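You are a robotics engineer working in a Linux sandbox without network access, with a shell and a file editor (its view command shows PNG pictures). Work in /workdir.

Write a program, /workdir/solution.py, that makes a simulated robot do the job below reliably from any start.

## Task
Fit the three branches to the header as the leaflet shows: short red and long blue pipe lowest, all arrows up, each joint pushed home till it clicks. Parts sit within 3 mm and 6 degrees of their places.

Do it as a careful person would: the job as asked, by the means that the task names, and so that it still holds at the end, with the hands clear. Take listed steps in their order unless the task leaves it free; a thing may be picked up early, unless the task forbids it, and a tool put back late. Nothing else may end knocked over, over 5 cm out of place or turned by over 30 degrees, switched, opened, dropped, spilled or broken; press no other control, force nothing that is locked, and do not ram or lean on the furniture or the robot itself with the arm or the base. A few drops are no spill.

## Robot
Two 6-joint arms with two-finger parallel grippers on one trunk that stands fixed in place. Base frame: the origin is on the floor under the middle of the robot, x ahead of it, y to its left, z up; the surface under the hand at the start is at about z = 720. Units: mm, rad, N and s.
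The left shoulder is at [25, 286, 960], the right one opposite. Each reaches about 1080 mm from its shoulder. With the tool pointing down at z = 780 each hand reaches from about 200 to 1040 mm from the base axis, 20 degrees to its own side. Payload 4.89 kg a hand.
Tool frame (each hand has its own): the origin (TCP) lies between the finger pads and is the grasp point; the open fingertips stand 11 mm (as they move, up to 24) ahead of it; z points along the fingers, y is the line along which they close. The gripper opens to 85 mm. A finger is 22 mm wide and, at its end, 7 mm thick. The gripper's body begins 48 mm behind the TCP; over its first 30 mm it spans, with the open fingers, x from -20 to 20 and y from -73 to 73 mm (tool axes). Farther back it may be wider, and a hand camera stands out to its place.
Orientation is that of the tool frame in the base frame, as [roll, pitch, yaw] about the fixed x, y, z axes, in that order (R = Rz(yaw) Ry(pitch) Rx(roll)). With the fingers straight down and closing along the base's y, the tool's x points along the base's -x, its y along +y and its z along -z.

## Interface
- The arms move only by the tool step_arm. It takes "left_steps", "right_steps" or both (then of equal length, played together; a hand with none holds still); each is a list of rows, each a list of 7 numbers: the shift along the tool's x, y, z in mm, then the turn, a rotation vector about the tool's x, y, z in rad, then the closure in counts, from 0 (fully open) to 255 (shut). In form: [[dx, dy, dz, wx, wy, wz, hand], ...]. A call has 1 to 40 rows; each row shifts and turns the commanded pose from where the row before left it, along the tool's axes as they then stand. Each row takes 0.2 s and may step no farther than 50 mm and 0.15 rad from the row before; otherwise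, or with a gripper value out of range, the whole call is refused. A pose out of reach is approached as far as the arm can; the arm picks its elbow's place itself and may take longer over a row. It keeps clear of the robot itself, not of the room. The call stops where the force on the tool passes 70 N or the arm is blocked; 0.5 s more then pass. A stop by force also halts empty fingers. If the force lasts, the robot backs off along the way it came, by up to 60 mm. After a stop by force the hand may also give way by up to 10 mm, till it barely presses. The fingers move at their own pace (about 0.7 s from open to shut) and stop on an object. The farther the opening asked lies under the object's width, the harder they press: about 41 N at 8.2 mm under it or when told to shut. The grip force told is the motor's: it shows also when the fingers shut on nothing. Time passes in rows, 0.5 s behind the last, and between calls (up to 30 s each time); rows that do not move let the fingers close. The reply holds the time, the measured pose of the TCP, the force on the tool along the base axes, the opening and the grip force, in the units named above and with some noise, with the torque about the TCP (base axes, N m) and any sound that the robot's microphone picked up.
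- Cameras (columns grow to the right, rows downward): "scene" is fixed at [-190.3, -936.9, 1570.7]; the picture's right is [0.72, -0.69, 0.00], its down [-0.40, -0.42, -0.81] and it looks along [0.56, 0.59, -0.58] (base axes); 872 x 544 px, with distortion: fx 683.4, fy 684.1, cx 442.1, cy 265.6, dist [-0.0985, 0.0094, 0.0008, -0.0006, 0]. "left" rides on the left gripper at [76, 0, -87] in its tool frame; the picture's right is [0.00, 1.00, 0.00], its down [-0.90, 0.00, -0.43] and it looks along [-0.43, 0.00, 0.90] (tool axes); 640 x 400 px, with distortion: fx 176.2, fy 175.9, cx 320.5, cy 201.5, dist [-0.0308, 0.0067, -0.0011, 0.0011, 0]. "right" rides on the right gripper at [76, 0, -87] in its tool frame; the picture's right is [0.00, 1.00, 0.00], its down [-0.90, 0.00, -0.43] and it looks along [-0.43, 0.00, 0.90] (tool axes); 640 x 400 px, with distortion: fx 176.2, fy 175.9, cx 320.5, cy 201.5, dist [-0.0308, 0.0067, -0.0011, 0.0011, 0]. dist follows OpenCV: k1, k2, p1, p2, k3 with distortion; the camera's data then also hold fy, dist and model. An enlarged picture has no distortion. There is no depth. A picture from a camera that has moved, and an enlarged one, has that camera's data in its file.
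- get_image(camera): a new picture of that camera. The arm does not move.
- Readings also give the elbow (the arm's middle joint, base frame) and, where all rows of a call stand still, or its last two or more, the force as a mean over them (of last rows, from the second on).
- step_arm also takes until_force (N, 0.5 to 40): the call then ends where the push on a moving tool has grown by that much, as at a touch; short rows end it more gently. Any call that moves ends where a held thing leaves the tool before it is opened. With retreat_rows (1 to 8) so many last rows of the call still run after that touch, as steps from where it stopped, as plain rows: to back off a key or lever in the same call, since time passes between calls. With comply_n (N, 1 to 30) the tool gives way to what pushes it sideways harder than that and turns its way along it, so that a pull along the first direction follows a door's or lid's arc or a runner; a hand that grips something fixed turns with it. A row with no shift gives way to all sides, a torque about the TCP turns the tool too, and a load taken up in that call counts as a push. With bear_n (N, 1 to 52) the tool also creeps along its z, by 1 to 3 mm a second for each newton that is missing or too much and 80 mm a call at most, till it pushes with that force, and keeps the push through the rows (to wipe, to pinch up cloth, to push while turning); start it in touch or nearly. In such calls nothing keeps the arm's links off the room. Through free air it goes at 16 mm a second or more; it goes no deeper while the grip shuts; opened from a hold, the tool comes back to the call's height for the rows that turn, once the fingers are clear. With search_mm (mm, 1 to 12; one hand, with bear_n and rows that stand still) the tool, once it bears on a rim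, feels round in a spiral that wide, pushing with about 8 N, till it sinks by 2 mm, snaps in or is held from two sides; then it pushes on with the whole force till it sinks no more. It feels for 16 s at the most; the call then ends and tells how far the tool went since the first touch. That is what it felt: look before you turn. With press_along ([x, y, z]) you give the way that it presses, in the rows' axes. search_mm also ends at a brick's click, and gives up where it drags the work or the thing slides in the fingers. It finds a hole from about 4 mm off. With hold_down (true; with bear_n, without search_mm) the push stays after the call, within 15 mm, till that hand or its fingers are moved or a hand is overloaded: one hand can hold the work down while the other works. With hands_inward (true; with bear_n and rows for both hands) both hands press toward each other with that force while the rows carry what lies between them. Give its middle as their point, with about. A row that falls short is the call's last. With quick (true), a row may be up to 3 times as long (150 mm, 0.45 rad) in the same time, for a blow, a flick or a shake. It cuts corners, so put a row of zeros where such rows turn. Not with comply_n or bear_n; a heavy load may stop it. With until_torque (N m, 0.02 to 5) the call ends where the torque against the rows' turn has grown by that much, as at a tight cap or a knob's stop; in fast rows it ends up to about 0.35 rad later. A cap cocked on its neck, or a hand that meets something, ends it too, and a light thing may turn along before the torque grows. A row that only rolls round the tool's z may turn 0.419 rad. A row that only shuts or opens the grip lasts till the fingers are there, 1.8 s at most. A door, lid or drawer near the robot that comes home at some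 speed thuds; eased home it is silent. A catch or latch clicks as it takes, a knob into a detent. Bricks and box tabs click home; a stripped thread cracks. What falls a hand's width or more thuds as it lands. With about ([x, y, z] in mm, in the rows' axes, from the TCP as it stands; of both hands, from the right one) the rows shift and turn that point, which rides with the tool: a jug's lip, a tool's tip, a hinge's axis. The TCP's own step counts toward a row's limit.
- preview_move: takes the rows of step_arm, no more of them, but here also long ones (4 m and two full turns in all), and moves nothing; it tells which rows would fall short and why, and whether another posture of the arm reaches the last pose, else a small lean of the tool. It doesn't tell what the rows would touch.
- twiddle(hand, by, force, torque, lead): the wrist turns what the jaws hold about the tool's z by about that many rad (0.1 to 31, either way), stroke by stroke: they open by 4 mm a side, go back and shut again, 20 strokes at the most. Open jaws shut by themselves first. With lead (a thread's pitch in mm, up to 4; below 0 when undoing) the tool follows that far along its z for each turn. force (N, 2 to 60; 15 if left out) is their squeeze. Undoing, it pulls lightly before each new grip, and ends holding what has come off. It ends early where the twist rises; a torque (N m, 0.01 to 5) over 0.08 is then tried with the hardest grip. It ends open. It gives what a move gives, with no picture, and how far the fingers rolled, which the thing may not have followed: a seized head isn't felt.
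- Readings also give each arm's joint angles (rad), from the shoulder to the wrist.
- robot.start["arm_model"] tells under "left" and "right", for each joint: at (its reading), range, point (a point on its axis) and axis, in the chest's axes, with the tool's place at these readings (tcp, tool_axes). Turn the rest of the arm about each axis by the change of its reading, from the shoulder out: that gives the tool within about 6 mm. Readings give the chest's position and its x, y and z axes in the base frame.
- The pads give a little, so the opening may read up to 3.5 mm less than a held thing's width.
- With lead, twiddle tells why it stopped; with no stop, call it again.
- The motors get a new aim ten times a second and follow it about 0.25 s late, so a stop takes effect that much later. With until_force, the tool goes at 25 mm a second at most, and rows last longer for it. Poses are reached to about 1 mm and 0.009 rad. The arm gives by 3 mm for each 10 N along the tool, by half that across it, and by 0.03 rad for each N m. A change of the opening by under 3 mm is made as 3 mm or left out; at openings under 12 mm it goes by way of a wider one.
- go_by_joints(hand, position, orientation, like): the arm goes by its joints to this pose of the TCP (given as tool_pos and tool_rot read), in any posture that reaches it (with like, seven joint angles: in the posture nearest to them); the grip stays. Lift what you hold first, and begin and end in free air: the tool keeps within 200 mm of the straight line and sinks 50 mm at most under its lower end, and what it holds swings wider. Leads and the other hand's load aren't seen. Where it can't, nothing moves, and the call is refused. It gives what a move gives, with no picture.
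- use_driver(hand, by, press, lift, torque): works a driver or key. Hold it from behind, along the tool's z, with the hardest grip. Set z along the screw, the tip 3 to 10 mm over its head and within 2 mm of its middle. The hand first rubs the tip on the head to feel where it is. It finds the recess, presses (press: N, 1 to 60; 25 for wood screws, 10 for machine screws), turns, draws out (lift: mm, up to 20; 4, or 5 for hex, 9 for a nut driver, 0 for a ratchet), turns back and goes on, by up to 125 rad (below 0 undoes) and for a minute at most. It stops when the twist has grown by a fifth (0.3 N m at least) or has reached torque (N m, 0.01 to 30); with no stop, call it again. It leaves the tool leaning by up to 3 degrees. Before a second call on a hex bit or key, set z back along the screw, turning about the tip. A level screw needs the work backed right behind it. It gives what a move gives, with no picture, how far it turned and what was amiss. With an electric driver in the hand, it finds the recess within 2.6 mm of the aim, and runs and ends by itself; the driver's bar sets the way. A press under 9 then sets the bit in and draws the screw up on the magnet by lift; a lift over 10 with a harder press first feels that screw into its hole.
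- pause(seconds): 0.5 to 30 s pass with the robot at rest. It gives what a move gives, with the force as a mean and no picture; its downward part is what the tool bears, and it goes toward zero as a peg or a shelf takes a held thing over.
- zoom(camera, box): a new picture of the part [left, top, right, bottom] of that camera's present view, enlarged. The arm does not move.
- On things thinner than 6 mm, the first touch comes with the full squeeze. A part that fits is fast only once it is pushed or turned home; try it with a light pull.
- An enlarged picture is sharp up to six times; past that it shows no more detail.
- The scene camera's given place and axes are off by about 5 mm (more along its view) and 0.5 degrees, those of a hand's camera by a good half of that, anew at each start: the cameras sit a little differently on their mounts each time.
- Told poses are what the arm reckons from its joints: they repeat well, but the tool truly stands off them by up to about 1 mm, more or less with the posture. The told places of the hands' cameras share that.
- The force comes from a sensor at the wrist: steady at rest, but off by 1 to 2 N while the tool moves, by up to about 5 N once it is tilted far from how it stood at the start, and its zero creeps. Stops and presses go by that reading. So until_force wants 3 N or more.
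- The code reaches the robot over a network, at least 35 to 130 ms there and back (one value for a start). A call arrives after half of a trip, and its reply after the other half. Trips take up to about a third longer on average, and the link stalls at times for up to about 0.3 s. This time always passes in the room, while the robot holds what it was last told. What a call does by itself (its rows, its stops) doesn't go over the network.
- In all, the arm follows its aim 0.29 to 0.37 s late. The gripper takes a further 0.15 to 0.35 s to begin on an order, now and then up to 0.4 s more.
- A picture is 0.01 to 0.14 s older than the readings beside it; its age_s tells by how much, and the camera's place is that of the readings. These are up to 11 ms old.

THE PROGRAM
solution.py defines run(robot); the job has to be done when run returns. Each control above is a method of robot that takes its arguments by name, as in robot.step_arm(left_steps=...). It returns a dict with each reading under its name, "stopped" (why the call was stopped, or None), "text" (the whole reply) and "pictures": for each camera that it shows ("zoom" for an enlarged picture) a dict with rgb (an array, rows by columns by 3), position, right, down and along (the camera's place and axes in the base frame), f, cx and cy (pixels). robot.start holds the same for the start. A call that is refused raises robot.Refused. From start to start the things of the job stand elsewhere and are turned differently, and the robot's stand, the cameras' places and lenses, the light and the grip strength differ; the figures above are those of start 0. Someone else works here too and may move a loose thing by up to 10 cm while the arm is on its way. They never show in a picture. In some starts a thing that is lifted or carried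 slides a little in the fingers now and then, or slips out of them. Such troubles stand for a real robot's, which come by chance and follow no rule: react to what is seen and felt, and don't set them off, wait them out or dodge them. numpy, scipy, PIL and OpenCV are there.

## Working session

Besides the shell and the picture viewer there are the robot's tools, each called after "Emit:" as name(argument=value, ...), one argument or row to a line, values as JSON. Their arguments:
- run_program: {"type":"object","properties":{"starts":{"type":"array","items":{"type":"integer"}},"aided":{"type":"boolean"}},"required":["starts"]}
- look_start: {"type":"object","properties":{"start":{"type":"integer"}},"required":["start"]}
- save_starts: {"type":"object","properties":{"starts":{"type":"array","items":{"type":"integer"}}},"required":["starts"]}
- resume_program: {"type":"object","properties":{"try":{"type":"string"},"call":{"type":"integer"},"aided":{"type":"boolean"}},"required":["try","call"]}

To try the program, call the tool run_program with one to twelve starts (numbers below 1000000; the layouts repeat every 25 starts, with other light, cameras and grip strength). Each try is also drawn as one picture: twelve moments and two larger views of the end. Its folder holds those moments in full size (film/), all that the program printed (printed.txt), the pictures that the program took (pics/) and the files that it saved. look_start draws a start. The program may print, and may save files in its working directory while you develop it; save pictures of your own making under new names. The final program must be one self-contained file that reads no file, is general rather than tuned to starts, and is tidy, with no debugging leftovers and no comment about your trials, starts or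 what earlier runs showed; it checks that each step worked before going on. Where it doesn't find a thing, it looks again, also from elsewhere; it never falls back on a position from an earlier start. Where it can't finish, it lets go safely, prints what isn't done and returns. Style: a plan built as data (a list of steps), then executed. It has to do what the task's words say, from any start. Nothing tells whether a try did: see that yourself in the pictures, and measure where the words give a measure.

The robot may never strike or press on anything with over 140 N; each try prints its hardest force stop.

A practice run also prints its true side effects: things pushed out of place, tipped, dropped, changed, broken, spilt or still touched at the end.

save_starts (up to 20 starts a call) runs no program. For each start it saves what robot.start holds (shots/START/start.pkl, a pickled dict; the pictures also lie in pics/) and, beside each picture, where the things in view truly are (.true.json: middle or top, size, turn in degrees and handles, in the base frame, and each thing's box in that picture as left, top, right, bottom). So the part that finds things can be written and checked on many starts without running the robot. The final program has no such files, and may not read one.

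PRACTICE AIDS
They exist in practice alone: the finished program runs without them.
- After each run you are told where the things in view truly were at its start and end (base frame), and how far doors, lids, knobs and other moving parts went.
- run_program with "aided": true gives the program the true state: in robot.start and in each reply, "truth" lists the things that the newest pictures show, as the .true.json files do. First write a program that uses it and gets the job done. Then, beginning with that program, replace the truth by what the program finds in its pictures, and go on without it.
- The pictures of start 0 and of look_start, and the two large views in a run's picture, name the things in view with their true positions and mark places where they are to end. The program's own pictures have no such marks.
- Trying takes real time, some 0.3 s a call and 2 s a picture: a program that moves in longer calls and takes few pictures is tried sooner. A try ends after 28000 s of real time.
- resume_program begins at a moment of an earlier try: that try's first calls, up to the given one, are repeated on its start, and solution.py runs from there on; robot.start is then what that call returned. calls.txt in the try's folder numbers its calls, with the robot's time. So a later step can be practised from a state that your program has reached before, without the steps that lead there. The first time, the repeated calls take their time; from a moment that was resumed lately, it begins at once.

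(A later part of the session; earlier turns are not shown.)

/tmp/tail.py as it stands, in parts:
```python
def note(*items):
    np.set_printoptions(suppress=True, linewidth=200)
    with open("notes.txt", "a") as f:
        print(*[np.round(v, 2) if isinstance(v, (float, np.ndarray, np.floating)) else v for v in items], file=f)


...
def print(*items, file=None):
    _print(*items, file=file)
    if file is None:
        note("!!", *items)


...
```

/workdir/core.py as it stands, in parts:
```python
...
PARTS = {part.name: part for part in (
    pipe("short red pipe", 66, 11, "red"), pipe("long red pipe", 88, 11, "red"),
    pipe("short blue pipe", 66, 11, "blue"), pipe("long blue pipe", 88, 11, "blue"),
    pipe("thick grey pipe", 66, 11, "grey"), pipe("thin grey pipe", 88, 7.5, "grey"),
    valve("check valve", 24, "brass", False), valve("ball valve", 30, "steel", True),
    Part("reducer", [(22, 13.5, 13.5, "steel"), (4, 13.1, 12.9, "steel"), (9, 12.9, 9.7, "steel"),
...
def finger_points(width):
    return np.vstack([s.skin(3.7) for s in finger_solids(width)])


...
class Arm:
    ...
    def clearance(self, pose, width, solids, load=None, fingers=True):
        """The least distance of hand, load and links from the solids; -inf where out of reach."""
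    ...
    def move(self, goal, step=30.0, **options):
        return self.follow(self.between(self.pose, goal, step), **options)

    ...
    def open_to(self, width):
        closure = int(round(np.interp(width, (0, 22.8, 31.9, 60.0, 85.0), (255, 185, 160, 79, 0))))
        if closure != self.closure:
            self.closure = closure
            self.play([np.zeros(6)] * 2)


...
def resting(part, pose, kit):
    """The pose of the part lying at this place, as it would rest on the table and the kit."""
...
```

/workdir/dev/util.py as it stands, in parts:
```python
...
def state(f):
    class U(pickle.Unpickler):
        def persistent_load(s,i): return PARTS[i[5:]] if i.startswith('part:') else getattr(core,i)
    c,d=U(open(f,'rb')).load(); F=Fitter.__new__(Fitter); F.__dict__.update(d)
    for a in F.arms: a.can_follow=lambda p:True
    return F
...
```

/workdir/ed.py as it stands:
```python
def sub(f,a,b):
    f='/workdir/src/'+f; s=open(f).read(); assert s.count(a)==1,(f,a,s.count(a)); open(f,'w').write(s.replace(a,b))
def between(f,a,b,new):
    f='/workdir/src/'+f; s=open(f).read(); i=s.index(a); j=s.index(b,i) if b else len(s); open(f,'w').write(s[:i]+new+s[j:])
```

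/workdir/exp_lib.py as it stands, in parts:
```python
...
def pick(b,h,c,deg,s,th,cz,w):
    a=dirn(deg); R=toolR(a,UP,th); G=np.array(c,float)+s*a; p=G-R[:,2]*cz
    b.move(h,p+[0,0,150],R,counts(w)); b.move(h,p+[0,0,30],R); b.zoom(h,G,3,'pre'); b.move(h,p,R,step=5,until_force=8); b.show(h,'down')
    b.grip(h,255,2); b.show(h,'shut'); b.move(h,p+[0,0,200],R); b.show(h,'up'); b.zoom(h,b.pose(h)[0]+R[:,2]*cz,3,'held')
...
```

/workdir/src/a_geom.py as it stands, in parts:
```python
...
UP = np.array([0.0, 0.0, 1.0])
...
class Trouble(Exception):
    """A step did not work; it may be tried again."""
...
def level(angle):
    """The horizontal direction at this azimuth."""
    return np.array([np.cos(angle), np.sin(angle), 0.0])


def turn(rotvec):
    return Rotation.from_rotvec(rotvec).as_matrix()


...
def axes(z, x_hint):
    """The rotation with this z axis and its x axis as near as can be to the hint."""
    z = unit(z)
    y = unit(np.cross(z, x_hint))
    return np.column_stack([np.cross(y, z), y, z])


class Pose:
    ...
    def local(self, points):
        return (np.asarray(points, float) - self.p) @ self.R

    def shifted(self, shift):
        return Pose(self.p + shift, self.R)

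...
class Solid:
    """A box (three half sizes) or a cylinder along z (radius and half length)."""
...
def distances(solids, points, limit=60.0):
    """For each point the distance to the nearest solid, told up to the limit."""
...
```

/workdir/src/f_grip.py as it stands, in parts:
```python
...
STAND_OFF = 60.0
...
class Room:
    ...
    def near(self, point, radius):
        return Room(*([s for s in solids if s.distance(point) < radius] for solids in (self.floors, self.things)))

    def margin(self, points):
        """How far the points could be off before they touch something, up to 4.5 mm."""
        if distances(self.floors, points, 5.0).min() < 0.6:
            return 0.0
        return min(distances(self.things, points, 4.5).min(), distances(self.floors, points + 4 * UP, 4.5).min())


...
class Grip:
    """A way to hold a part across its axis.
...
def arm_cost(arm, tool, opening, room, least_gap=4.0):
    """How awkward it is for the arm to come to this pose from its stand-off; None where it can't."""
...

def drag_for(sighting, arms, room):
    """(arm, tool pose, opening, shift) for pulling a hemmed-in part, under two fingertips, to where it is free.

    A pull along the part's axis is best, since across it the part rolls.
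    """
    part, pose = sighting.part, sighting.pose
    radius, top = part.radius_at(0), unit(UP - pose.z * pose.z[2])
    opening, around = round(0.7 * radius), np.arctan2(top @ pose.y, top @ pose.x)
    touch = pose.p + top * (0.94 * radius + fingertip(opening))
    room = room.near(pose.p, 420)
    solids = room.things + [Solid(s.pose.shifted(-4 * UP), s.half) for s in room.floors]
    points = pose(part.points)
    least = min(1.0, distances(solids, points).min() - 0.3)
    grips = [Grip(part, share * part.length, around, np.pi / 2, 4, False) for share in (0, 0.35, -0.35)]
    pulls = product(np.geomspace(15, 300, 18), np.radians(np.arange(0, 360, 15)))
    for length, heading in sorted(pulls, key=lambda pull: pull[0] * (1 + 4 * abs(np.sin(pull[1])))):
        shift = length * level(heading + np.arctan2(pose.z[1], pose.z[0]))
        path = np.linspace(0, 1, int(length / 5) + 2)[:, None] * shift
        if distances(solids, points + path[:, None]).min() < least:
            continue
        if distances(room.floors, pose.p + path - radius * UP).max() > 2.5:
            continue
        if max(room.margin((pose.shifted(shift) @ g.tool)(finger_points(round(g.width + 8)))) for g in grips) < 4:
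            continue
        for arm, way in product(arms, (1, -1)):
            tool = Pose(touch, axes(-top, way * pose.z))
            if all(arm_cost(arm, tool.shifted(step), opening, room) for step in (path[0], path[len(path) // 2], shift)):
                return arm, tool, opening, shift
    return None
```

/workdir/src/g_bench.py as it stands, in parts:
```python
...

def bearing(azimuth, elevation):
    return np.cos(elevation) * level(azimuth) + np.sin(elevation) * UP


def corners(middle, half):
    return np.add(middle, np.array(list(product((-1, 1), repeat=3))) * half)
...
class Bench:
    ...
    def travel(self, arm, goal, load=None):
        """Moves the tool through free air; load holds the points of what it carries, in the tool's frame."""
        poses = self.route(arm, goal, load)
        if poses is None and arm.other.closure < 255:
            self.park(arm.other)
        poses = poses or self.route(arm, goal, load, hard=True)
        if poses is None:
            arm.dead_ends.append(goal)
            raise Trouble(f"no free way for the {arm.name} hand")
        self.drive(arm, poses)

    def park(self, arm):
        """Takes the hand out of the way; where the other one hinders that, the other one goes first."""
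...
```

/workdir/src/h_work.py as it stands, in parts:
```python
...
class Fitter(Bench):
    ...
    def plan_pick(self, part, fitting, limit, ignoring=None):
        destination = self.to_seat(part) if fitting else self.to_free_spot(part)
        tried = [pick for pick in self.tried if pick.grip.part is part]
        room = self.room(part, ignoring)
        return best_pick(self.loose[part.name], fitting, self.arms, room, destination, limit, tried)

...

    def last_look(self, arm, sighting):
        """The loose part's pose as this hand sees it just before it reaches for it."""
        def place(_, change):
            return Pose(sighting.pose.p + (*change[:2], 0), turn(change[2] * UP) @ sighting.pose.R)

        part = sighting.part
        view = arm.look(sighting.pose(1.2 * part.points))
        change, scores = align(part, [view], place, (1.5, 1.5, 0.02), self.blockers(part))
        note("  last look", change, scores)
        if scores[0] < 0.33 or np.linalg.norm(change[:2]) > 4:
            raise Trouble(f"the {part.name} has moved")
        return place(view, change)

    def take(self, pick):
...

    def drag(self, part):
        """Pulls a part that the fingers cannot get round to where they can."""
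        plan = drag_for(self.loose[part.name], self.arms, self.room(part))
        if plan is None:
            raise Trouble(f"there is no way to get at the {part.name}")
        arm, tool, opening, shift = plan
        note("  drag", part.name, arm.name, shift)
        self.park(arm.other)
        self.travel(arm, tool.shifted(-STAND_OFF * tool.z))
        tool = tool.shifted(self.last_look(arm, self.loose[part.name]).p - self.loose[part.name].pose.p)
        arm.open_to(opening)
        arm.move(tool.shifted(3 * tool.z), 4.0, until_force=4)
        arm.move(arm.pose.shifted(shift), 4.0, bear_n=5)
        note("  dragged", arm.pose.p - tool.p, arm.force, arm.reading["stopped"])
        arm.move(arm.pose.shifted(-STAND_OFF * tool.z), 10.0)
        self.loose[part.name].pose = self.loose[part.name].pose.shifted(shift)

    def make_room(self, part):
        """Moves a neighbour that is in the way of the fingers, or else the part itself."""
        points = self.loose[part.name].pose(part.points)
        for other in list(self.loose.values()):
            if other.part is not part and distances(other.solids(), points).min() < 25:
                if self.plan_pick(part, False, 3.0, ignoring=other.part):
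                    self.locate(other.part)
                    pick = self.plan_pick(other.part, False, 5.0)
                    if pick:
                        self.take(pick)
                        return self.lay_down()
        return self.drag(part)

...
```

View /tmp/m1.png

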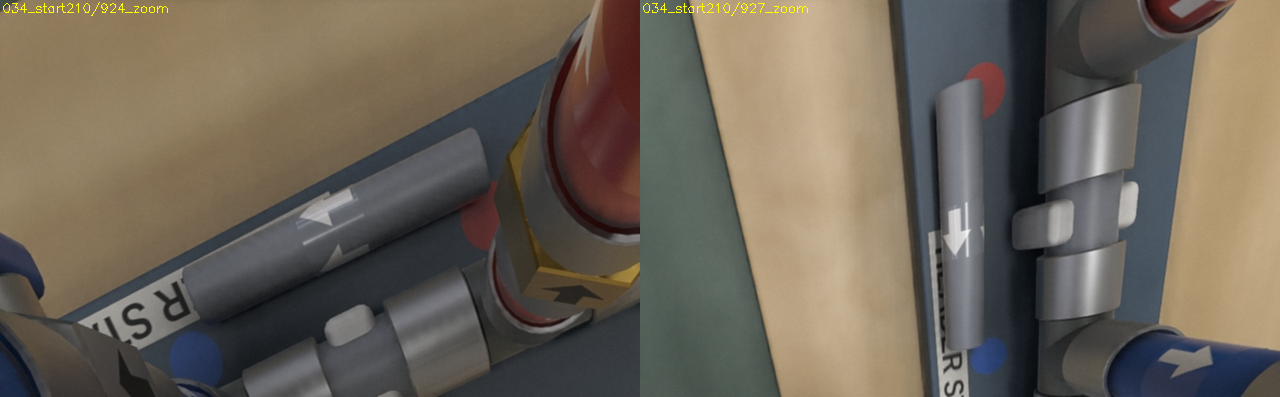

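```bash
cd /workdir && cp -r src v/src_034 && python3 - <<'E'
from ed import *
between('f_grip.py','def drag_for(',None,'''NUDGE_OPENING = 2


def lies_free(part, pose, arms, room):
    """Whether one of the plainest grips fits on the part, which lies with its x up."""
    for share, slant in product((0, 0.35, -0.35), np.radians((90, 65, 115))):
        grip = Grip(part, share * part.length, 0.0, slant, 3, False)
        tool, opening = pose @ grip.tool, round(grip.width + 8)
        if room.margin(tool(finger_points(opening))) > 3.5 and any(arm_cost(a, tool, opening, room, 12) for a in arms):
            return True
    return False


def pushing_poses(sighting, way, room):
    """(tool pose, gap) for shut fingers that stand by this gap behind the part, to push it along the way."""
    points, solids = sighting.pose(sighting.part.fine_points), sighting.solids()
    rear = points[points @ way < (points @ way).min() + 3].mean(0)
    leans = [UP] + [bearing(k * np.pi / 4, elevation) for elevation in (1.15, 0.8) for k in range(8)]
    side = np.cross(UP, way)
    for rise, lean, hint in product((0.0, 0.5), leans, (side, -side, way, -way)):
        R = axes(-lean, hint)
        fingers = finger_points(NUDGE_OPENING) @ R.T
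        start = rear + rise * sighting.part.radius * UP - fingers[fingers[:, 2] < fingers[:, 2].min() + 3].mean(0)
        for back in np.arange(2, 24, 2.0):
            tool = Pose(start - back * way, R)
            coming = fingers + tool.p + np.array([0, 12, 24])[:, None, None] * lean
            gap = distances(solids, coming, 5.0).min()
            if gap > 2:
                if room.margin(coming) > 1.5:
                    yield tool, gap
                break


def nudge_for(sighting, kit, arms, room):
    """(arm, tool pose, stroke, the part's new pose) for pushing a hemmed-in part to where it is free; or None.

    A push along the part's axis is best: across it the part rolls, and down a step it rolls far.
    """
    part, pose = sighting.part, sighting.pose
    room, close = room.near(pose.p, 420), room.near(pose.p, 130)
    solids = room.things + [Solid(s.pose.shifted(-4 * UP), s.half) for s in room.floors]
    points = pose(part.points)
    least = min(0.0, distances(solids, points).min()) - 1.0
    pushes = []
    for quarter, skew in product(range(4), (0, 0.08, -0.08, 0.2, -0.2)):
        way = level(np.arctan2(pose.z[1], pose.z[0]) + quarter * np.pi / 2 + skew)
        for length in np.arange(10, 320, 10):
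            if distances(solids, points + length * way).min() < least:
                break
            end = resting(part, Pose(pose.p + length * way, axes(UP, pose.z + 1e-3 * way)), kit)
            if lies_free(part, end, arms, room):
                rolling = quarter % 2 * (length + 400 * (end.p[2] < pose.p[2] - 3))
                pushes.append((length + rolling + 200 * abs(skew), way, length, end))
                break
    for _, way, length, end in sorted(pushes, key=lambda push: push[0]):
        for tool, gap in pushing_poses(sighting, way, close):
            stroke = (length + gap + 4) * way
            path = [tool.shifted(share * stroke) for share in np.linspace(0, 1, int(length / 20) + 2)]
            if min(room.margin(step(finger_points(NUDGE_OPENING))) for step in path) > 1.5:
                for arm in arms:
                    if all(arm_cost(arm, step, NUDGE_OPENING, room) for step in path):
                        return arm, tool, stroke, end
    return None
''')
between('h_work.py','    def drag(self, part):','    def make_room','''    def nudge(self, part):
        """Pushes a part that the fingers cannot get round to where they can."""
        sighting = self.loose[part.name]
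        plan = nudge_for(sighting, self.kit, self.arms, self.room(part))
        if plan is None:
            raise Trouble(f"there is no way to get at the {part.name}")
        arm, tool, stroke, end = plan
        note("  nudge", part.name, arm.name, tool.z, stroke)
        tool = tool.shifted(self.approach(arm, tool, NUDGE_OPENING, sighting).p - sighting.pose.p)
        if arm.move(tool, 4.0, until_force=5):
            arm.move(tool.shifted(stroke), 4.0, until_force=8)
        note("  nudged", arm.pose.p - tool.p, arm.force, bool(arm.reading["stopped"]))
        arm.move(arm.pose.shifted(-STAND_OFF * tool.z), 10.0, until_force=15)
        sighting.pose = end

''')
sub('h_work.py','return self.drag(part)','return self.nudge(part)')
between('h_work.py','    def last_look(','        part = sighting.part\n        view = arm.look','''    def approach(self, arm, tool, opening, sighting):
        """Makes the hand ready at its stand-off from the tool pose; gives the part's pose as it sees it from there."""
        def place(_, change):
            return Pose(sighting.pose.p + (*change[:2], 0), turn(change[2] * UP) @ sighting.pose.R)

        ready, wide = tool.shifted(-STAND_OFF * tool.z), max(opening, 60)
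        self.park(arm.other)
        arm.open_to(wide if arm.clearance(ready, wide, self.room().solids) > 5 else opening)
        self.travel(arm, ready)
''')
sub('h_work.py','''            raise Trouble(f"the {part.name} has moved")
''','''            raise Trouble(f"the {part.name} has moved")
        arm.open_to(opening)
''')
sub('h_work.py','''        self.park(arm.other)
        arm.open_to(max(pick.opening, 60))
        tool = sighting.pose @ grip.tool
        self.travel(arm, tool.shifted(-STAND_OFF * tool.z))
        pose = self.last_look(arm, sighting)
        tool = pose @ grip.tool
        arm.open_to(pick.opening)
''','''        pose = self.approach(arm, sighting.pose @ grip.tool, pick.opening, sighting)
        tool = pose @ grip.tool
''')
# bearing() is needed earlier now
sub('g_bench.py','''def bearing(azimuth, elevation):
    return np.cos(elevation) * level(azimuth) + np.sin(elevation) * UP


''','')
sub('a_geom.py','''def turn(rotvec):''','''def bearing(azimuth, elevation):
    return np.cos(elevation) * level(azimuth) + np.sin(elevation) * UP


def turn(rotvec):''')
E
./build.sh; cat > dev/t_nudge.py <<'E'
from util import *
for f,name in (('034_start210/state3','thin grey pipe'),('028_start51/state14','thin grey pipe')):
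    F=state(f'/workdir/runs/{f}.pkl'); part=PARTS[name]; s=F.loose[name]; F.poor_poses={n:[] for n in PARTS}
    t=time.time(); r=nudge_for(s,F.kit,F.arms,F.room(part))
    print(f,F.kit.local(s.pose.p),s.pose.z,'t%.0f'%(time.time()-t))
    if r:
        arm,tool,stroke,end=r; print(arm.name,F.kit.local(tool.p),tool.z,tool.x,stroke,F.kit.local(end.p),end.z)
        s.pose=end; t=time.time(); p=F.plan_pick(part,False,7.0); print(p and p.cost,'t%.0f'%(time.time()-t))
E
cd dev && python3 t_nudge.py
```

```text
034_start210/state3 [-35.35  52.14  32.2 ] [-0.02 -1.    0.  ] t4
left [-46.    -9.08  55.19] [ 0.7  -0.   -0.72] [-0.72  0.03 -0.7 ] [  2.22 107.02   0.  ] [-33.21 152.12  31.5 ] [-0.02 -1.    0.  ]
1.8532357142840412 t11
028_start51/state14 [149.57 -78.3    7.79] [-0.   -1.   -0.01] t6
right [149.74 -21.29  35.74] [-0. -0. -1.] [-0. -1.  0.] [  -0.44 -286.04    0.  ] [ 148.72 -358.3     7.5 ] [-0. -1.  0.]
0.598826788819208 t0
```

```bash
cd /workdir && ls && wc -l src/*.py && cat dev/tail_why.py && cat src/z_run.py
```

```text
build.sh
core.py
dev
ed.py
exp_lib.py
final.sh
mont.py
pics
runs
shots
solution.py
src
start0
v
   135 src/a_geom.py
   227 src/b_kit.py
   231 src/c_arm.py
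   193 src/d_vision.py
   328 src/e_find.py
   301 src/f_grip.py
   330 src/g_bench.py
   450 src/h_work.py
    44 src/i_plan.py
    46 src/z_run.py
  2285 total


def note(*items):
    pass


def load_state(robot, f):
    import pickle
    class U(pickle.Unpickler):
        def persistent_load(s, i): return PARTS[i[5:]] if i.startswith('part:') else globals()[i]
    c, d = U(open(f, 'rb')).load(); F = Fitter.__new__(Fitter); F.__dict__.update(d)
    r = robot.pause(seconds=0.5)
    for a in F.arms:
        a.robot, a.reading = robot, r
    return F


def run(robot):
    F = load_state(robot, "/workdir/runs/021_start55/state2.pkl")
    pick = F.tried[-1]; arm = pick.arm; s = F.loose[pick.grip.part.name]
    tool = s.pose @ pick.grip.tool; goal = tool.shifted(-STAND_OFF * tool.z)
    poses = arm.between(arm.pose, goal, 32)
    steps = [row.tolist() + [arm.closure] for row in arm.rows_for(poses)]
    print(len(steps), robot.preview_move(left_steps=steps)["text"][:700])


def note(*items):
    np.set_printoptions(suppress=True, linewidth=200)
    with open("notes.txt", "a") as f:
        print(*[np.round(v, 2) if isinstance(v, (float, np.ndarray, np.floating)) else v for v in items], file=f)


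_print = print


def print(*items, file=None):
    _print(*items, file=file)
    if file is None:
        note("!!", *items)


_recover = Fitter.recover
_dumps = []


def recover(self):
    import copyreg, pickle
    robot = self.arms[0].robot
    if len(_dumps) < 14:
        _dumps.append(1)
        saved = [(a.robot, a.reading) for a in self.arms]
        views, self.overview = self.overview, []
        for c in self.clutter:
            c.chart.views = []
        for a in self.arms:
            a.robot, a.reading = None, {k: v for k, v in a.reading.items() if k != "pictures"}
        class P(pickle.Pickler):
            def persistent_id(self, obj):
                return obj.__name__ if isinstance(obj, type) and obj.__module__ == Fitter.__module__ else "part:" + obj.name if isinstance(obj, Part) else None
        try:
            P(open(f"state{len(_dumps)}.pkl", "wb"), 2).dump((type(self), self.__dict__))
        except Exception as e:
            note("dump failed", repr(e))
        for a, (r, d) in zip(self.arms, saved):
            a.robot, a.reading = r, d
        self.overview = views
    return _recover(self)


Fitter.recover = recover
```

```bash
cd /workdir && cat src/h_work.py src/i_plan.py
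```

```text
# ---------------------------------------------------------------- handling the parts

LIFT, HOVER = 30.0, 6.5
MAX_SPIN = 0.05
REGRIP_COST, HANDY_COST = 2.2, 3.0


@dataclass
class Hold:
    """A part in a hand; like a grip, it knows the tool's pose in the part's frame."""
    arm: Arm
    part: Part
    tool: Pose

    @property
    def pose(self):
        return self.arm.pose @ self.tool.inv()

    @pose.setter
    def pose(self, pose):
        self.tool = pose.inv() @ self.arm.pose

    @property
    def width(self):
        return self.arm.width

    @property
    def around(self):
        return float(np.arctan2(-self.tool.z[1], -self.tool.z[0]))


def spread_of(part, shift, tilt):
    """How far a guess at a part's pose may be off, for fit_pose."""
    return np.array([shift, shift, 1.4 * shift, tilt, tilt, 1.5 * tilt if part.hexagon else 1e-4])


class Fitter(Bench):
    """Takes the parts and fits them."""

    def __init__(self, robot):
        super().__init__(robot)
        self.held = None
        self.tried = []
        self.poor_poses = {name: [] for name in PARTS}
        self.near_joint = False

    def seat(self, part):
        return self.kit @ seat_of(*place_of(part))

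    def base_of(self, part):
        """The shape that the part is pushed onto, and its pose."""
        branch, layer = place_of(part)
        if layer == 0:
            return SOCKET, self.kit @ Pose((0, BRANCH_Y[branch], RIM))
        below = self.fitted[BRANCHES[branch][layer - 1]]
        return below.part, below.pose

    def to_seat(self, part):
        return seating(part, self.seat(part), self.room(part))

    def to_free_spot(self, part):
        room, spots, chosen = self.room(part), self.clutter[0].spots, []
        origin = (self.held or self.loose[part.name]).pose.p
        detour = np.linalg.norm(spots - self.seat(part).p, axis=1) + 0.5 * np.linalg.norm(spots - origin, axis=1)
        for spot in spots[np.argsort(detour)]:
            if all(np.linalg.norm(spot - other) > 55 for other in chosen):
                if distances(room.things, spot[None] + 12 * UP, 100.0)[0] > 72:
                    chosen.append(spot)
        return laying(part, chosen[:14], room, self.poor_poses[part.name])

    def plan_pick(self, part, fitting, limit, ignoring=None):
        destination = self.to_seat(part) if fitting else self.to_free_spot(part)
        tried = [pick for pick in self.tried if pick.grip.part is part]
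        room = self.room(part, ignoring)
        return best_pick(self.loose[part.name], fitting, self.arms, room, destination, limit, tried)

    def plan_regrip(self, part, limit):
        """A pick that lays the part down where it can then be taken well for fitting; or None."""
        for _ in range(6):
            pick = self.plan_pick(part, False, limit)
            if pick is None:
                break
            laid = Sighting(part, pick.goal, 1.0, 1.0)
            if best_pick(laid, True, self.arms, self.room(part), self.to_seat(part), HANDY_COST):
                return pick
            note("  poor", self.kit.local(pick.goal.p), pick.goal.z, pick.cost)
            self.poor_poses[part.name].append(pick.goal)
        return None

    # ---- taking and laying down

    def approach(self, arm, tool, opening, sighting):
        """Makes the hand ready at its stand-off from the tool pose; gives the part's pose as it sees it from there."""
        def place(_, change):
            return Pose(sighting.pose.p + (*change[:2], 0), turn(change[2] * UP) @ sighting.pose.R)

        ready, wide = tool.shifted(-STAND_OFF * tool.z), max(opening, 60)
        self.park(arm.other)
        arm.open_to(wide if arm.clearance(ready, wide, self.room().solids) > 5 else opening)
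        self.travel(arm, ready)
        part = sighting.part
        view = arm.look(sighting.pose(1.2 * part.points))
        change, scores = align(part, [view], place, (1.5, 1.5, 0.02), self.blockers(part))
        note("  last look", change, scores)
        if scores[0] < 0.33 or np.linalg.norm(change[:2]) > 4:
            raise Trouble(f"the {part.name} has moved")
        arm.open_to(opening)
        return place(view, change)

    def take(self, pick):
        """Reaches for a loose part, grips it and lifts it."""
        arm, grip, part = pick.arm, pick.grip, pick.grip.part
        note("  pick", part.name, arm.name, type(grip).__name__, pick.cost, "s", grip.along, "th", np.degrees(grip.slant), "reach", grip.reach, grip.mirrored, "open", pick.opening)
        sighting = self.loose[part.name]
        self.tried.append(pick)
        pose = self.approach(arm, sighting.pose @ grip.tool, pick.opening, sighting)
        tool = pose @ grip.tool
        near = tool.shifted(-26 * tool.z)
        if arm.move(near, 12.0, until_force=12):
            arm.settle(near, 0.4)
            arm.move(tool, 4.0, until_force=6)
        note("  down", tool.local(arm.pose.p), bool(arm.reading["stopped"]), arm.force)
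        if tool.local(arm.pose.p)[2] < -1.5 - grip.reach / 2:
            raise Trouble(f"the fingers met something next to the {part.name}")
        arm.open_to(0)
        note("  shut", arm.width, grip.width, arm.force, arm.reading[arm.name + "_grasp_force"])
        if not -3.5 < arm.width - grip.width < 2.5:
            raise Trouble(f"the grip on the {part.name} is not sound")
        del self.loose[part.name]
        self.held = Hold(arm, part, pose.inv() @ arm.pose)
        way_out = pose.z * np.sign(pose.z[2]) if abs(pose.z[2]) > 0.75 else UP
        if not arm.move(arm.pose.shifted(LIFT * way_out), 6.0):
            note("  stopped at", arm.pose.p - tool.p, arm.width, arm.reading["stopped"])
            raise Trouble(f"the {part.name} did not come up")
        self.check_hold()

    def check_hold(self):
        """Measures how the part sits in the fingers."""
        hold, part = self.held, self.held.part
        if hold.arm.empty:
            raise Trouble(f"the {part.name} slipped out")
        views = [hold.arm.look(hold.pose(part.points * (1.5, 1.5, 1.4)))]
        pose, scores = fit_pose(part, hold.pose, views, spread_of(part, 1.2, 0.03))
        end_on = abs(unit(views[0].camera.p - pose.p) @ pose.z) > 0.9
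        if scores[0] < (0.35 if end_on else 0.62):
            starts = [hold.arm.pose.nudged([0, 0, 0, 0, swing, 0]) @ hold.tool.inv() @ Pose(slide * UP)
                      for slide, swing in product((0, 8, -8, 16, -16), (0, 0.25, -0.25))]
            fits = [fit_pose(part, start, views, spread_of(part, 3, 0.1), guesses=80) for start in starts]
            pose, scores = max([(pose, scores + 0.03)] + fits, key=lambda fit: fit[1][0])
        note("  in hand", hold.arm.pose.R.T @ (pose.p - hold.pose.p), np.degrees(angle_between(pose.z, hold.pose.z)), scores)
        if scores[0] < 0.35:
            raise Trouble(f"the {part.name} does not show in the fingers")
        hold.pose = pose

    def carry(self, destination, height):
        """Brings the held part to this height over its destination; gives the pose that it is to have there."""
        hold = self.held
        for _ in range(3):
            choice = destination(hold.arm, hold)
            if choice is None:
                break
            above = choice[1].shifted(height * UP)
            self.travel(hold.arm, above @ hold.tool, hold.tool.local(hold.part.points))
            self.check_hold()
            if np.linalg.norm(hold.pose.p - above.p) < 5 and angle_between(hold.pose.z, above.z) < 0.07:
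                return choice[1]
        raise Trouble(f"the {hold.part.name} does not sit well in the fingers")

    def let_go(self, arm):
        """Opens the fingers and draws the hand back."""
        self.held = None
        arm.open_to(min(85, max(arm.width, 20) + 9))
        arm.move(arm.pose.shifted(-STAND_OFF * arm.pose.z), 15.0, until_force=15)

    def lay_down(self):
        hold = self.held
        goal = self.carry(self.to_free_spot(hold.part), 20)
        hold.arm.move(goal.shifted(-1.0 * UP) @ hold.tool, 4.0, until_force=4)
        note("  laid", hold.pose.p - goal.p, bool(hold.arm.reading["stopped"]), self.kit.local(goal.p))
        self.loose[hold.part.name] = Sighting(hold.part, goal, 1.0, 1.0)
        self.let_go(hold.arm)

    def nudge(self, part):
        """Pushes a part that the fingers cannot get round to where they can."""
        sighting = self.loose[part.name]
        plan = nudge_for(sighting, self.kit, self.arms, self.room(part))
        if plan is None:
            raise Trouble(f"there is no way to get at the {part.name}")
        arm, tool, stroke, end = plan
        note("  nudge", part.name, arm.name, tool.z, stroke)
        tool = tool.shifted(self.approach(arm, tool, NUDGE_OPENING, sighting).p - sighting.pose.p)
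        if arm.move(tool, 4.0, until_force=5):
            arm.move(tool.shifted(stroke), 4.0, until_force=8)
        note("  nudged", arm.pose.p - tool.p, arm.force, bool(arm.reading["stopped"]))
        arm.move(arm.pose.shifted(-STAND_OFF * tool.z), 10.0, until_force=15)
        sighting.pose = end

    def make_room(self, part):
        """Moves a neighbour that is in the way of the fingers, or else the part itself."""
        points = self.loose[part.name].pose(part.points)
        for other in list(self.loose.values()):
            if other.part is not part and distances(other.solids(), points).min() < 25:
                if self.plan_pick(part, False, 3.0, ignoring=other.part):
                    self.locate(other.part)
                    pick = self.plan_pick(other.part, False, 5.0)
                    if pick:
                        self.take(pick)
                        return self.lay_down()
        return self.nudge(part)

    # ---- fitting

    def watch(self, points):
        """Brings the free arm to where it sees the points from another side than the holding one; a list of it."""
        holder = self.held.arm
        arm, taken = holder.other, np.arctan2(-holder.pose.z[1], -holder.pose.z[0])
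        sides = sorted((1, -1), key=lambda side: -level(taken + side * 1.4) @ (-1, 0.8 * arm.side, 0))
        blockers = self.blockers(None) + [solid.placed(holder.pose) for solid in palm_solids(22)]
        for distance, side in product((250, 320, 400), sides):
            bearings = [bearing(taken + side * apart, height)
                        for height in (0.45, 0.7) for apart in (1.3, 1.0, 1.7, 0.8, 2.1)]
            if self.go_to_see(arm, points, bearings, distance, blockers):
                return [arm]
        return []

    def line_up(self, goal, watchers):
        """Brings the held part upright and right over its joint, by pictures of both; gives the seat as seen."""
        hold, part = self.held, self.held.part
        base, base_pose = self.base_of(part)
        lift, foot, shifts = (JOINT_DEPTH + HOVER) * UP, -part.length / 2 * UP, []
        for attempt in range(5):
            points = np.vstack([hold.pose(part.points), corners(goal(foot), (15, 15, 8))])
            views = [arm.look(points) for arm in [hold.arm] + watchers]
            others = self.blockers(base) + hold.arm.jaws()
            pose, scores = fit_pose(part, hold.pose, views, spread_of(part, 1.5, 0.02), others)
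            if scores.mean() < 0.42:
                note("  line up weak", scores)
                hold.arm.move(hold.arm.pose.shifted(20 * UP), 10.0)
                self.check_hold()
                hold.arm.move(goal.shifted(lift) @ hold.tool, 5.0, until_force=8)
                continue
            hold.pose = pose
            if points_down(part, pose, views):
                raise Trouble(f"the arrows on the {part.name} point down")
            others = [s for s in others if s.distance(base_pose.p - 5 * UP) > 0] + part.placed(pose)
            seen, found = fit_pose(base, base_pose, views, (1.5, 1.5, 1, 0.002, 0.002, 1e-4), others)
            shifts.append((seen.p - base_pose.p) * (found.mean() > 0.35))
            seat = Pose(goal.p + np.mean(shifts, 0), goal.R if part.hexagon else axes(UP, pose.x))
            off = pose(foot) - seat(foot) - lift
            skew = Rotation.from_matrix(seat.R.T @ pose.R).magnitude()
            note("  line up", off, np.degrees(skew), scores, "base", seen.p - base_pose.p, found)
            hold.arm.settle(seat.shifted(lift) @ hold.tool, 0.25)
            if np.linalg.norm(off[:2]) < 1.0 + 0.15 * attempt and skew < 0.025:
                return seat
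        raise Trouble(f"the {part.name} does not come into line")

    def square_up(self, seat, watchers):
        """Turns a valve that is part way in its joint till it faces as it should."""
        hold = self.held
        for _ in range(2):
            views = [arm.look(hold.pose(hold.part.points)) for arm in [hold.arm] + watchers]
            others = self.blockers(None) + hold.arm.jaws()
            pose, scores = fit_pose(hold.part, hold.pose, views, (1, 1, 1, 0.01, 0.01, 0.06), others)
            spin = np.arcsin(pose.x @ seat.y)
            note("  spin", np.degrees(spin), scores)
            if scores.mean() < 0.5 or abs(spin) < 0.015:
                return
            hold.pose = pose
            hold.arm.move(Pose(pose.p, turn(-spin * UP) @ pose.R) @ hold.tool, 1.0)

    def push_in(self, seat, watchers, feel):
        """Lowers the held part into its joint and pushes till it clicks; tells whether it has entered.

        A valve would slide and turn in the fingers, so it is only set on its catch, to be pressed from above.
        """
        hold, arm = self.held, self.held.arm

        def proud():
            return hold.pose.p[2] - seat.p[2]

        def lower(depth, force):
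            arm.move(arm.pose.shifted(-depth * UP), 3.0, until_force=force)
            note("  lower", depth, force, hold.pose.p - seat.p, arm.force, bool(arm.reading["stopped"]), arm.clicked)
            if arm.empty and not arm.clicked:
                raise Trouble(f"the {hold.part.name} slipped out")

        arm.clicked = False
        lower(proud() - 8, 8)
        if proud() > JOINT_DEPTH - 4 and feel:
            arm.play([np.zeros(6)] * 3, bear_n=10, search_mm=4, press_along=(-UP @ arm.pose.R).tolist())
            note("  search", hold.pose.p - seat.p, arm.reading["stopped"], arm.clicked)
        if proud() > JOINT_DEPTH - 4:
            return False
        if hold.part.hexagon and not arm.clicked:
            lower(proud() - 1.5, 8)
            self.square_up(seat, watchers)
        for force in (26, 34):
            if not arm.clicked and not hold.part.hexagon:
                lower(max(proud(), 0) + 5.5, force)
        return arm.clicked or proud() < JOINT_DEPTH - 8

    def insert(self):
        """Carries the held part to its joint, pushes it in and lets go; tells whether it clicked."""
        hold, part, arm = self.held, self.held.part, self.held.arm
        self.near_joint = True
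        goal = self.carry(self.to_seat(part), JOINT_DEPTH + 20)
        hover = goal.shifted((JOINT_DEPTH + HOVER) * UP)
        watchers = self.watch(corners(hover.p - 12 * UP, (14, 14, part.length / 2 + 12)))
        for feel in (False, True, True):
            arm.move(hover @ hold.tool, 6.0, until_force=15)
            if self.push_in(self.line_up(goal, watchers), watchers, feel):
                self.let_go(arm)
                return goal, arm.clicked, [a.look(goal(1.3 * part.points)) for a in [arm] + watchers]
        raise Trouble(f"the {part.name} does not go into its joint")

    def press_home(self, part, pose):
        """Presses from above on a part that stands in its joint; tells whether it clicked."""
        room, opening = self.room(part), max(0, round(2 * part.radius_at(part.length) - 13))
        top = pose.p + UP * (part.length / 2 + fingertip(opening))
        options = [(arm_cost(arm, tool, opening, room), arm, tool) for arm in self.arms
                   for tool in (Pose(top, axes(-UP, level(k * np.pi / 4))) for k in range(8))]
        best = cheapest([option for option in options if option[0]])
        if best is None:
            raise Trouble(f"no hand gets over the {part.name}")
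        _, arm, tool = best
        self.loose[part.name] = Sighting(part, pose, 1.0, 1.0)
        self.park(arm.other)
        arm.open_to(opening)
        self.travel(arm, tool.shifted(30 * UP))
        arm.clicked = False
        arm.move(tool.shifted(-35 * UP), 4.0, until_force=36)
        note("  pressed", arm.pose.p - tool.p, arm.force, bool(arm.reading["stopped"]), arm.clicked)
        arm.move(tool.shifted(STAND_OFF * UP), 15.0)
        arm.open_to(60)
        return arm.clicked

    def in_joint(self, part, views, guess):
        """The part's pose, if the pictures show it standing in its joint the right way round; else None."""
        fits = [fit_pose(part, guess.shifted(rise * UP), views, spread_of(part, 1.5, 0.02), self.blockers(part))
                for rise in (0, 5, 10, 15)]
        pose, scores = max(fits, key=lambda fit: fit[1].mean())
        note("  in joint", pose.p - guess.p, np.degrees(angle_between(pose.z, UP)), "spin", np.degrees(pose.x @ guess.y), scores)
        upright = pose.z[2] > 0.996 and np.linalg.norm((pose.p - guess.p)[:2]) < 3
        return pose if scores.mean() > 0.42 and upright and abs(pose.x @ guess.y) < MAX_SPIN else None

    def views_of_branch(self, middle, half_height):
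        """Pictures from two sides of the stretch of a branch around this point."""
        arm = max(self.arms, key=lambda a: a.side * self.kit.local(middle)[1])
        self.park(arm.other)
        arm.open_to(60)
        points = corners(middle, (20, 20, half_height))
        return [view for side in (0.7, -0.7) for view in self.view(
            arm, points, [bearing(np.pi + k * side, height) for k in (1, 0.6) for height in (0.5, 0.8)], 230)]

    def views_of_joint(self, part):
        return self.views_of_branch(self.seat(part).p + 8 * UP, part.length / 2 + 12)

    def finish(self, part, goal, clicked, views):
        """Makes sure that the part which stands in its joint is home."""
        for pressed in (False, True, True):
            pose = self.in_joint(part, views, goal)
            if pose is None:
                views = self.views_of_joint(part)
                pose = self.in_joint(part, views, goal) if views else None
            if pose is None and not clicked:
                break
            if pose is None or pose.p[2] - goal.p[2] < (3.0 if clicked else 2.0) and (clicked or pressed):
                self.loose.pop(part.name, None)
                self.fitted[part.name] = Sighting(part, goal, 1.0, 1.0)
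                self.near_joint = False
                return
            clicked = self.press_home(part, pose)
            views = self.views_of_joint(part)
        raise Trouble(f"the {part.name} is not home")

    def left_in_joint(self, part):
        """Sees whether the part has dropped onto its joint, and finishes it if it stands there as it should."""
        views, seat = self.views_of_joint(part), self.seat(part)
        found = views and find_propped(part, [seat.p + rise * UP for rise in (2, 10, 18)], views, self.blockers(part))
        if found:
            self.loose[part.name], self.near_joint = found, False
            pose = found.pose
            turned = part.hexagon and abs(pose.x @ seat.y) > MAX_SPIN or part.handle and pose.x @ seat.x > 0
            if pose.z[2] > 0.997 and np.linalg.norm((pose.p - seat.p)[:2]) < 2.5 and not turned:
                self.finish(part, Pose(seat.p, axes(UP, pose.x)), False, views)

    def fit(self, part):
        """Gets the part into its place, by way of a free spot where it cannot be taken well as it lies."""
        if self.near_joint:
            self.left_in_joint(part)
        for _ in range(4):
            if part.name in self.fitted:
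                return
            self.locate(part)
            self.near_joint = False
            direct = self.plan_pick(part, True, 6.0)
            moving = None
            if direct is None:
                moving = self.plan_regrip(part, 5.5) or self.plan_pick(part, False, 7.0)
            elif direct.cost > HANDY_COST:
                moving = self.plan_regrip(part, direct.cost - REGRIP_COST)
            if moving:
                self.take(moving)
                self.lay_down()
            elif direct:
                self.take(direct)
                self.finish(part, *self.insert())
            else:
                self.make_room(part)
        if part.name not in self.fitted:
            raise Trouble(f"the {part.name} cannot be taken")

    def check_branch(self, branch):
        """Makes sure that each part of the finished branch shows in its place and no arrow points down."""
        sightings = [self.fitted[name] for name in BRANCHES[branch]]
        views = self.views_of_branch((sightings[0].pose.p + sightings[-1].pose.p) / 2, 92)
        if not views:
            raise Trouble(f"no hand gets a view of the {branch} branch")
        for sighting in sightings:
            part, seat = sighting.part, sighting.pose
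            pose, scores = fit_pose(part, seat, views, spread_of(part, 1.0, 0.01), self.blockers(part))
            note("  check", part.name, pose.p - seat.p, scores, arrow_match(part, pose, views) if part.arrow else "")
            if scores.max() < 0.35 or not pose.near(seat, 4.0, 0.1):
                raise Trouble(f"the {part.name} does not show in its place")
            if points_down(part, pose, views):
                raise Trouble(f"the arrows on the {part.name} point down")

    def recover(self):
        """Gets the hands free after a trouble; a part that is still held is laid down."""
        self.stale = True
        hold = self.held
        if hold:
            self.last_seen[hold.part.name] = hold.pose.p
        if hold and not hold.arm.empty:
            if hold.arm.move(hold.arm.pose.shifted(40 * UP), 8.0, until_force=12):
                try:
                    return self.lay_down()
                except Trouble:
                    hold.arm.move(hold.arm.pose.shifted(-300 * UP), 5.0, until_force=4)
        for arm in self.arms:
            if arm.clearance(arm.pose, arm.width, self.room().solids) < 20 or hold and arm is hold.arm:
                self.let_go(arm)
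            arm.open_to(60)
        return None

    def clear_hands(self):
        for arm in self.arms:
            self.park(arm)


# ---------------------------------------------------------------- the plan

@dataclass
class Step:
    title: str
    action: object
    arguments: tuple = ()
    tries: int = 3


def build_plan(fitter):
    """The leaflet's layers from the bottom up; the middle branch goes first, while there is room beside it."""
    steps = [Step("find the header", fitter.find_header), Step("find the parts", fitter.survey, (SURVEYS[0],))]
    for layer, branch in product(range(4), ("blue", "red", "white")):
        part = PARTS[BRANCHES[branch][layer]]
        steps.append(Step(f"fit the {part.name} to the {branch} branch", fitter.fit, (part,), tries=10))
    steps += [Step(f"check the {branch} branch", fitter.check_branch, (branch,)) for branch in BRANCHES]
    return steps + [Step("clear the hands", fitter.clear_hands)]


def carry_out(step, fitter):
    """Tries the step until it has worked; tells whether it did."""
    for _ in range(step.tries):
        note("==", step.title, max(a.reading["time_s"] for a in fitter.arms))
        try:
            step.action(*step.arguments)
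            return True
        except (Trouble, ValueError) as trouble:
            print(f"{step.title}: {trouble}")
            fitter.recover()
    return False


def run(robot):
    fitter = Fitter(robot)
    plan = build_plan(fitter)
    for index, step in enumerate(plan):
        if not carry_out(step, fitter):
            carry_out(plan[-1], fitter)
            print("Not done:", "; ".join(left.title for left in plan[index:-1] or plan[-1:]))
            return
    print("All three branches are fitted.")
```

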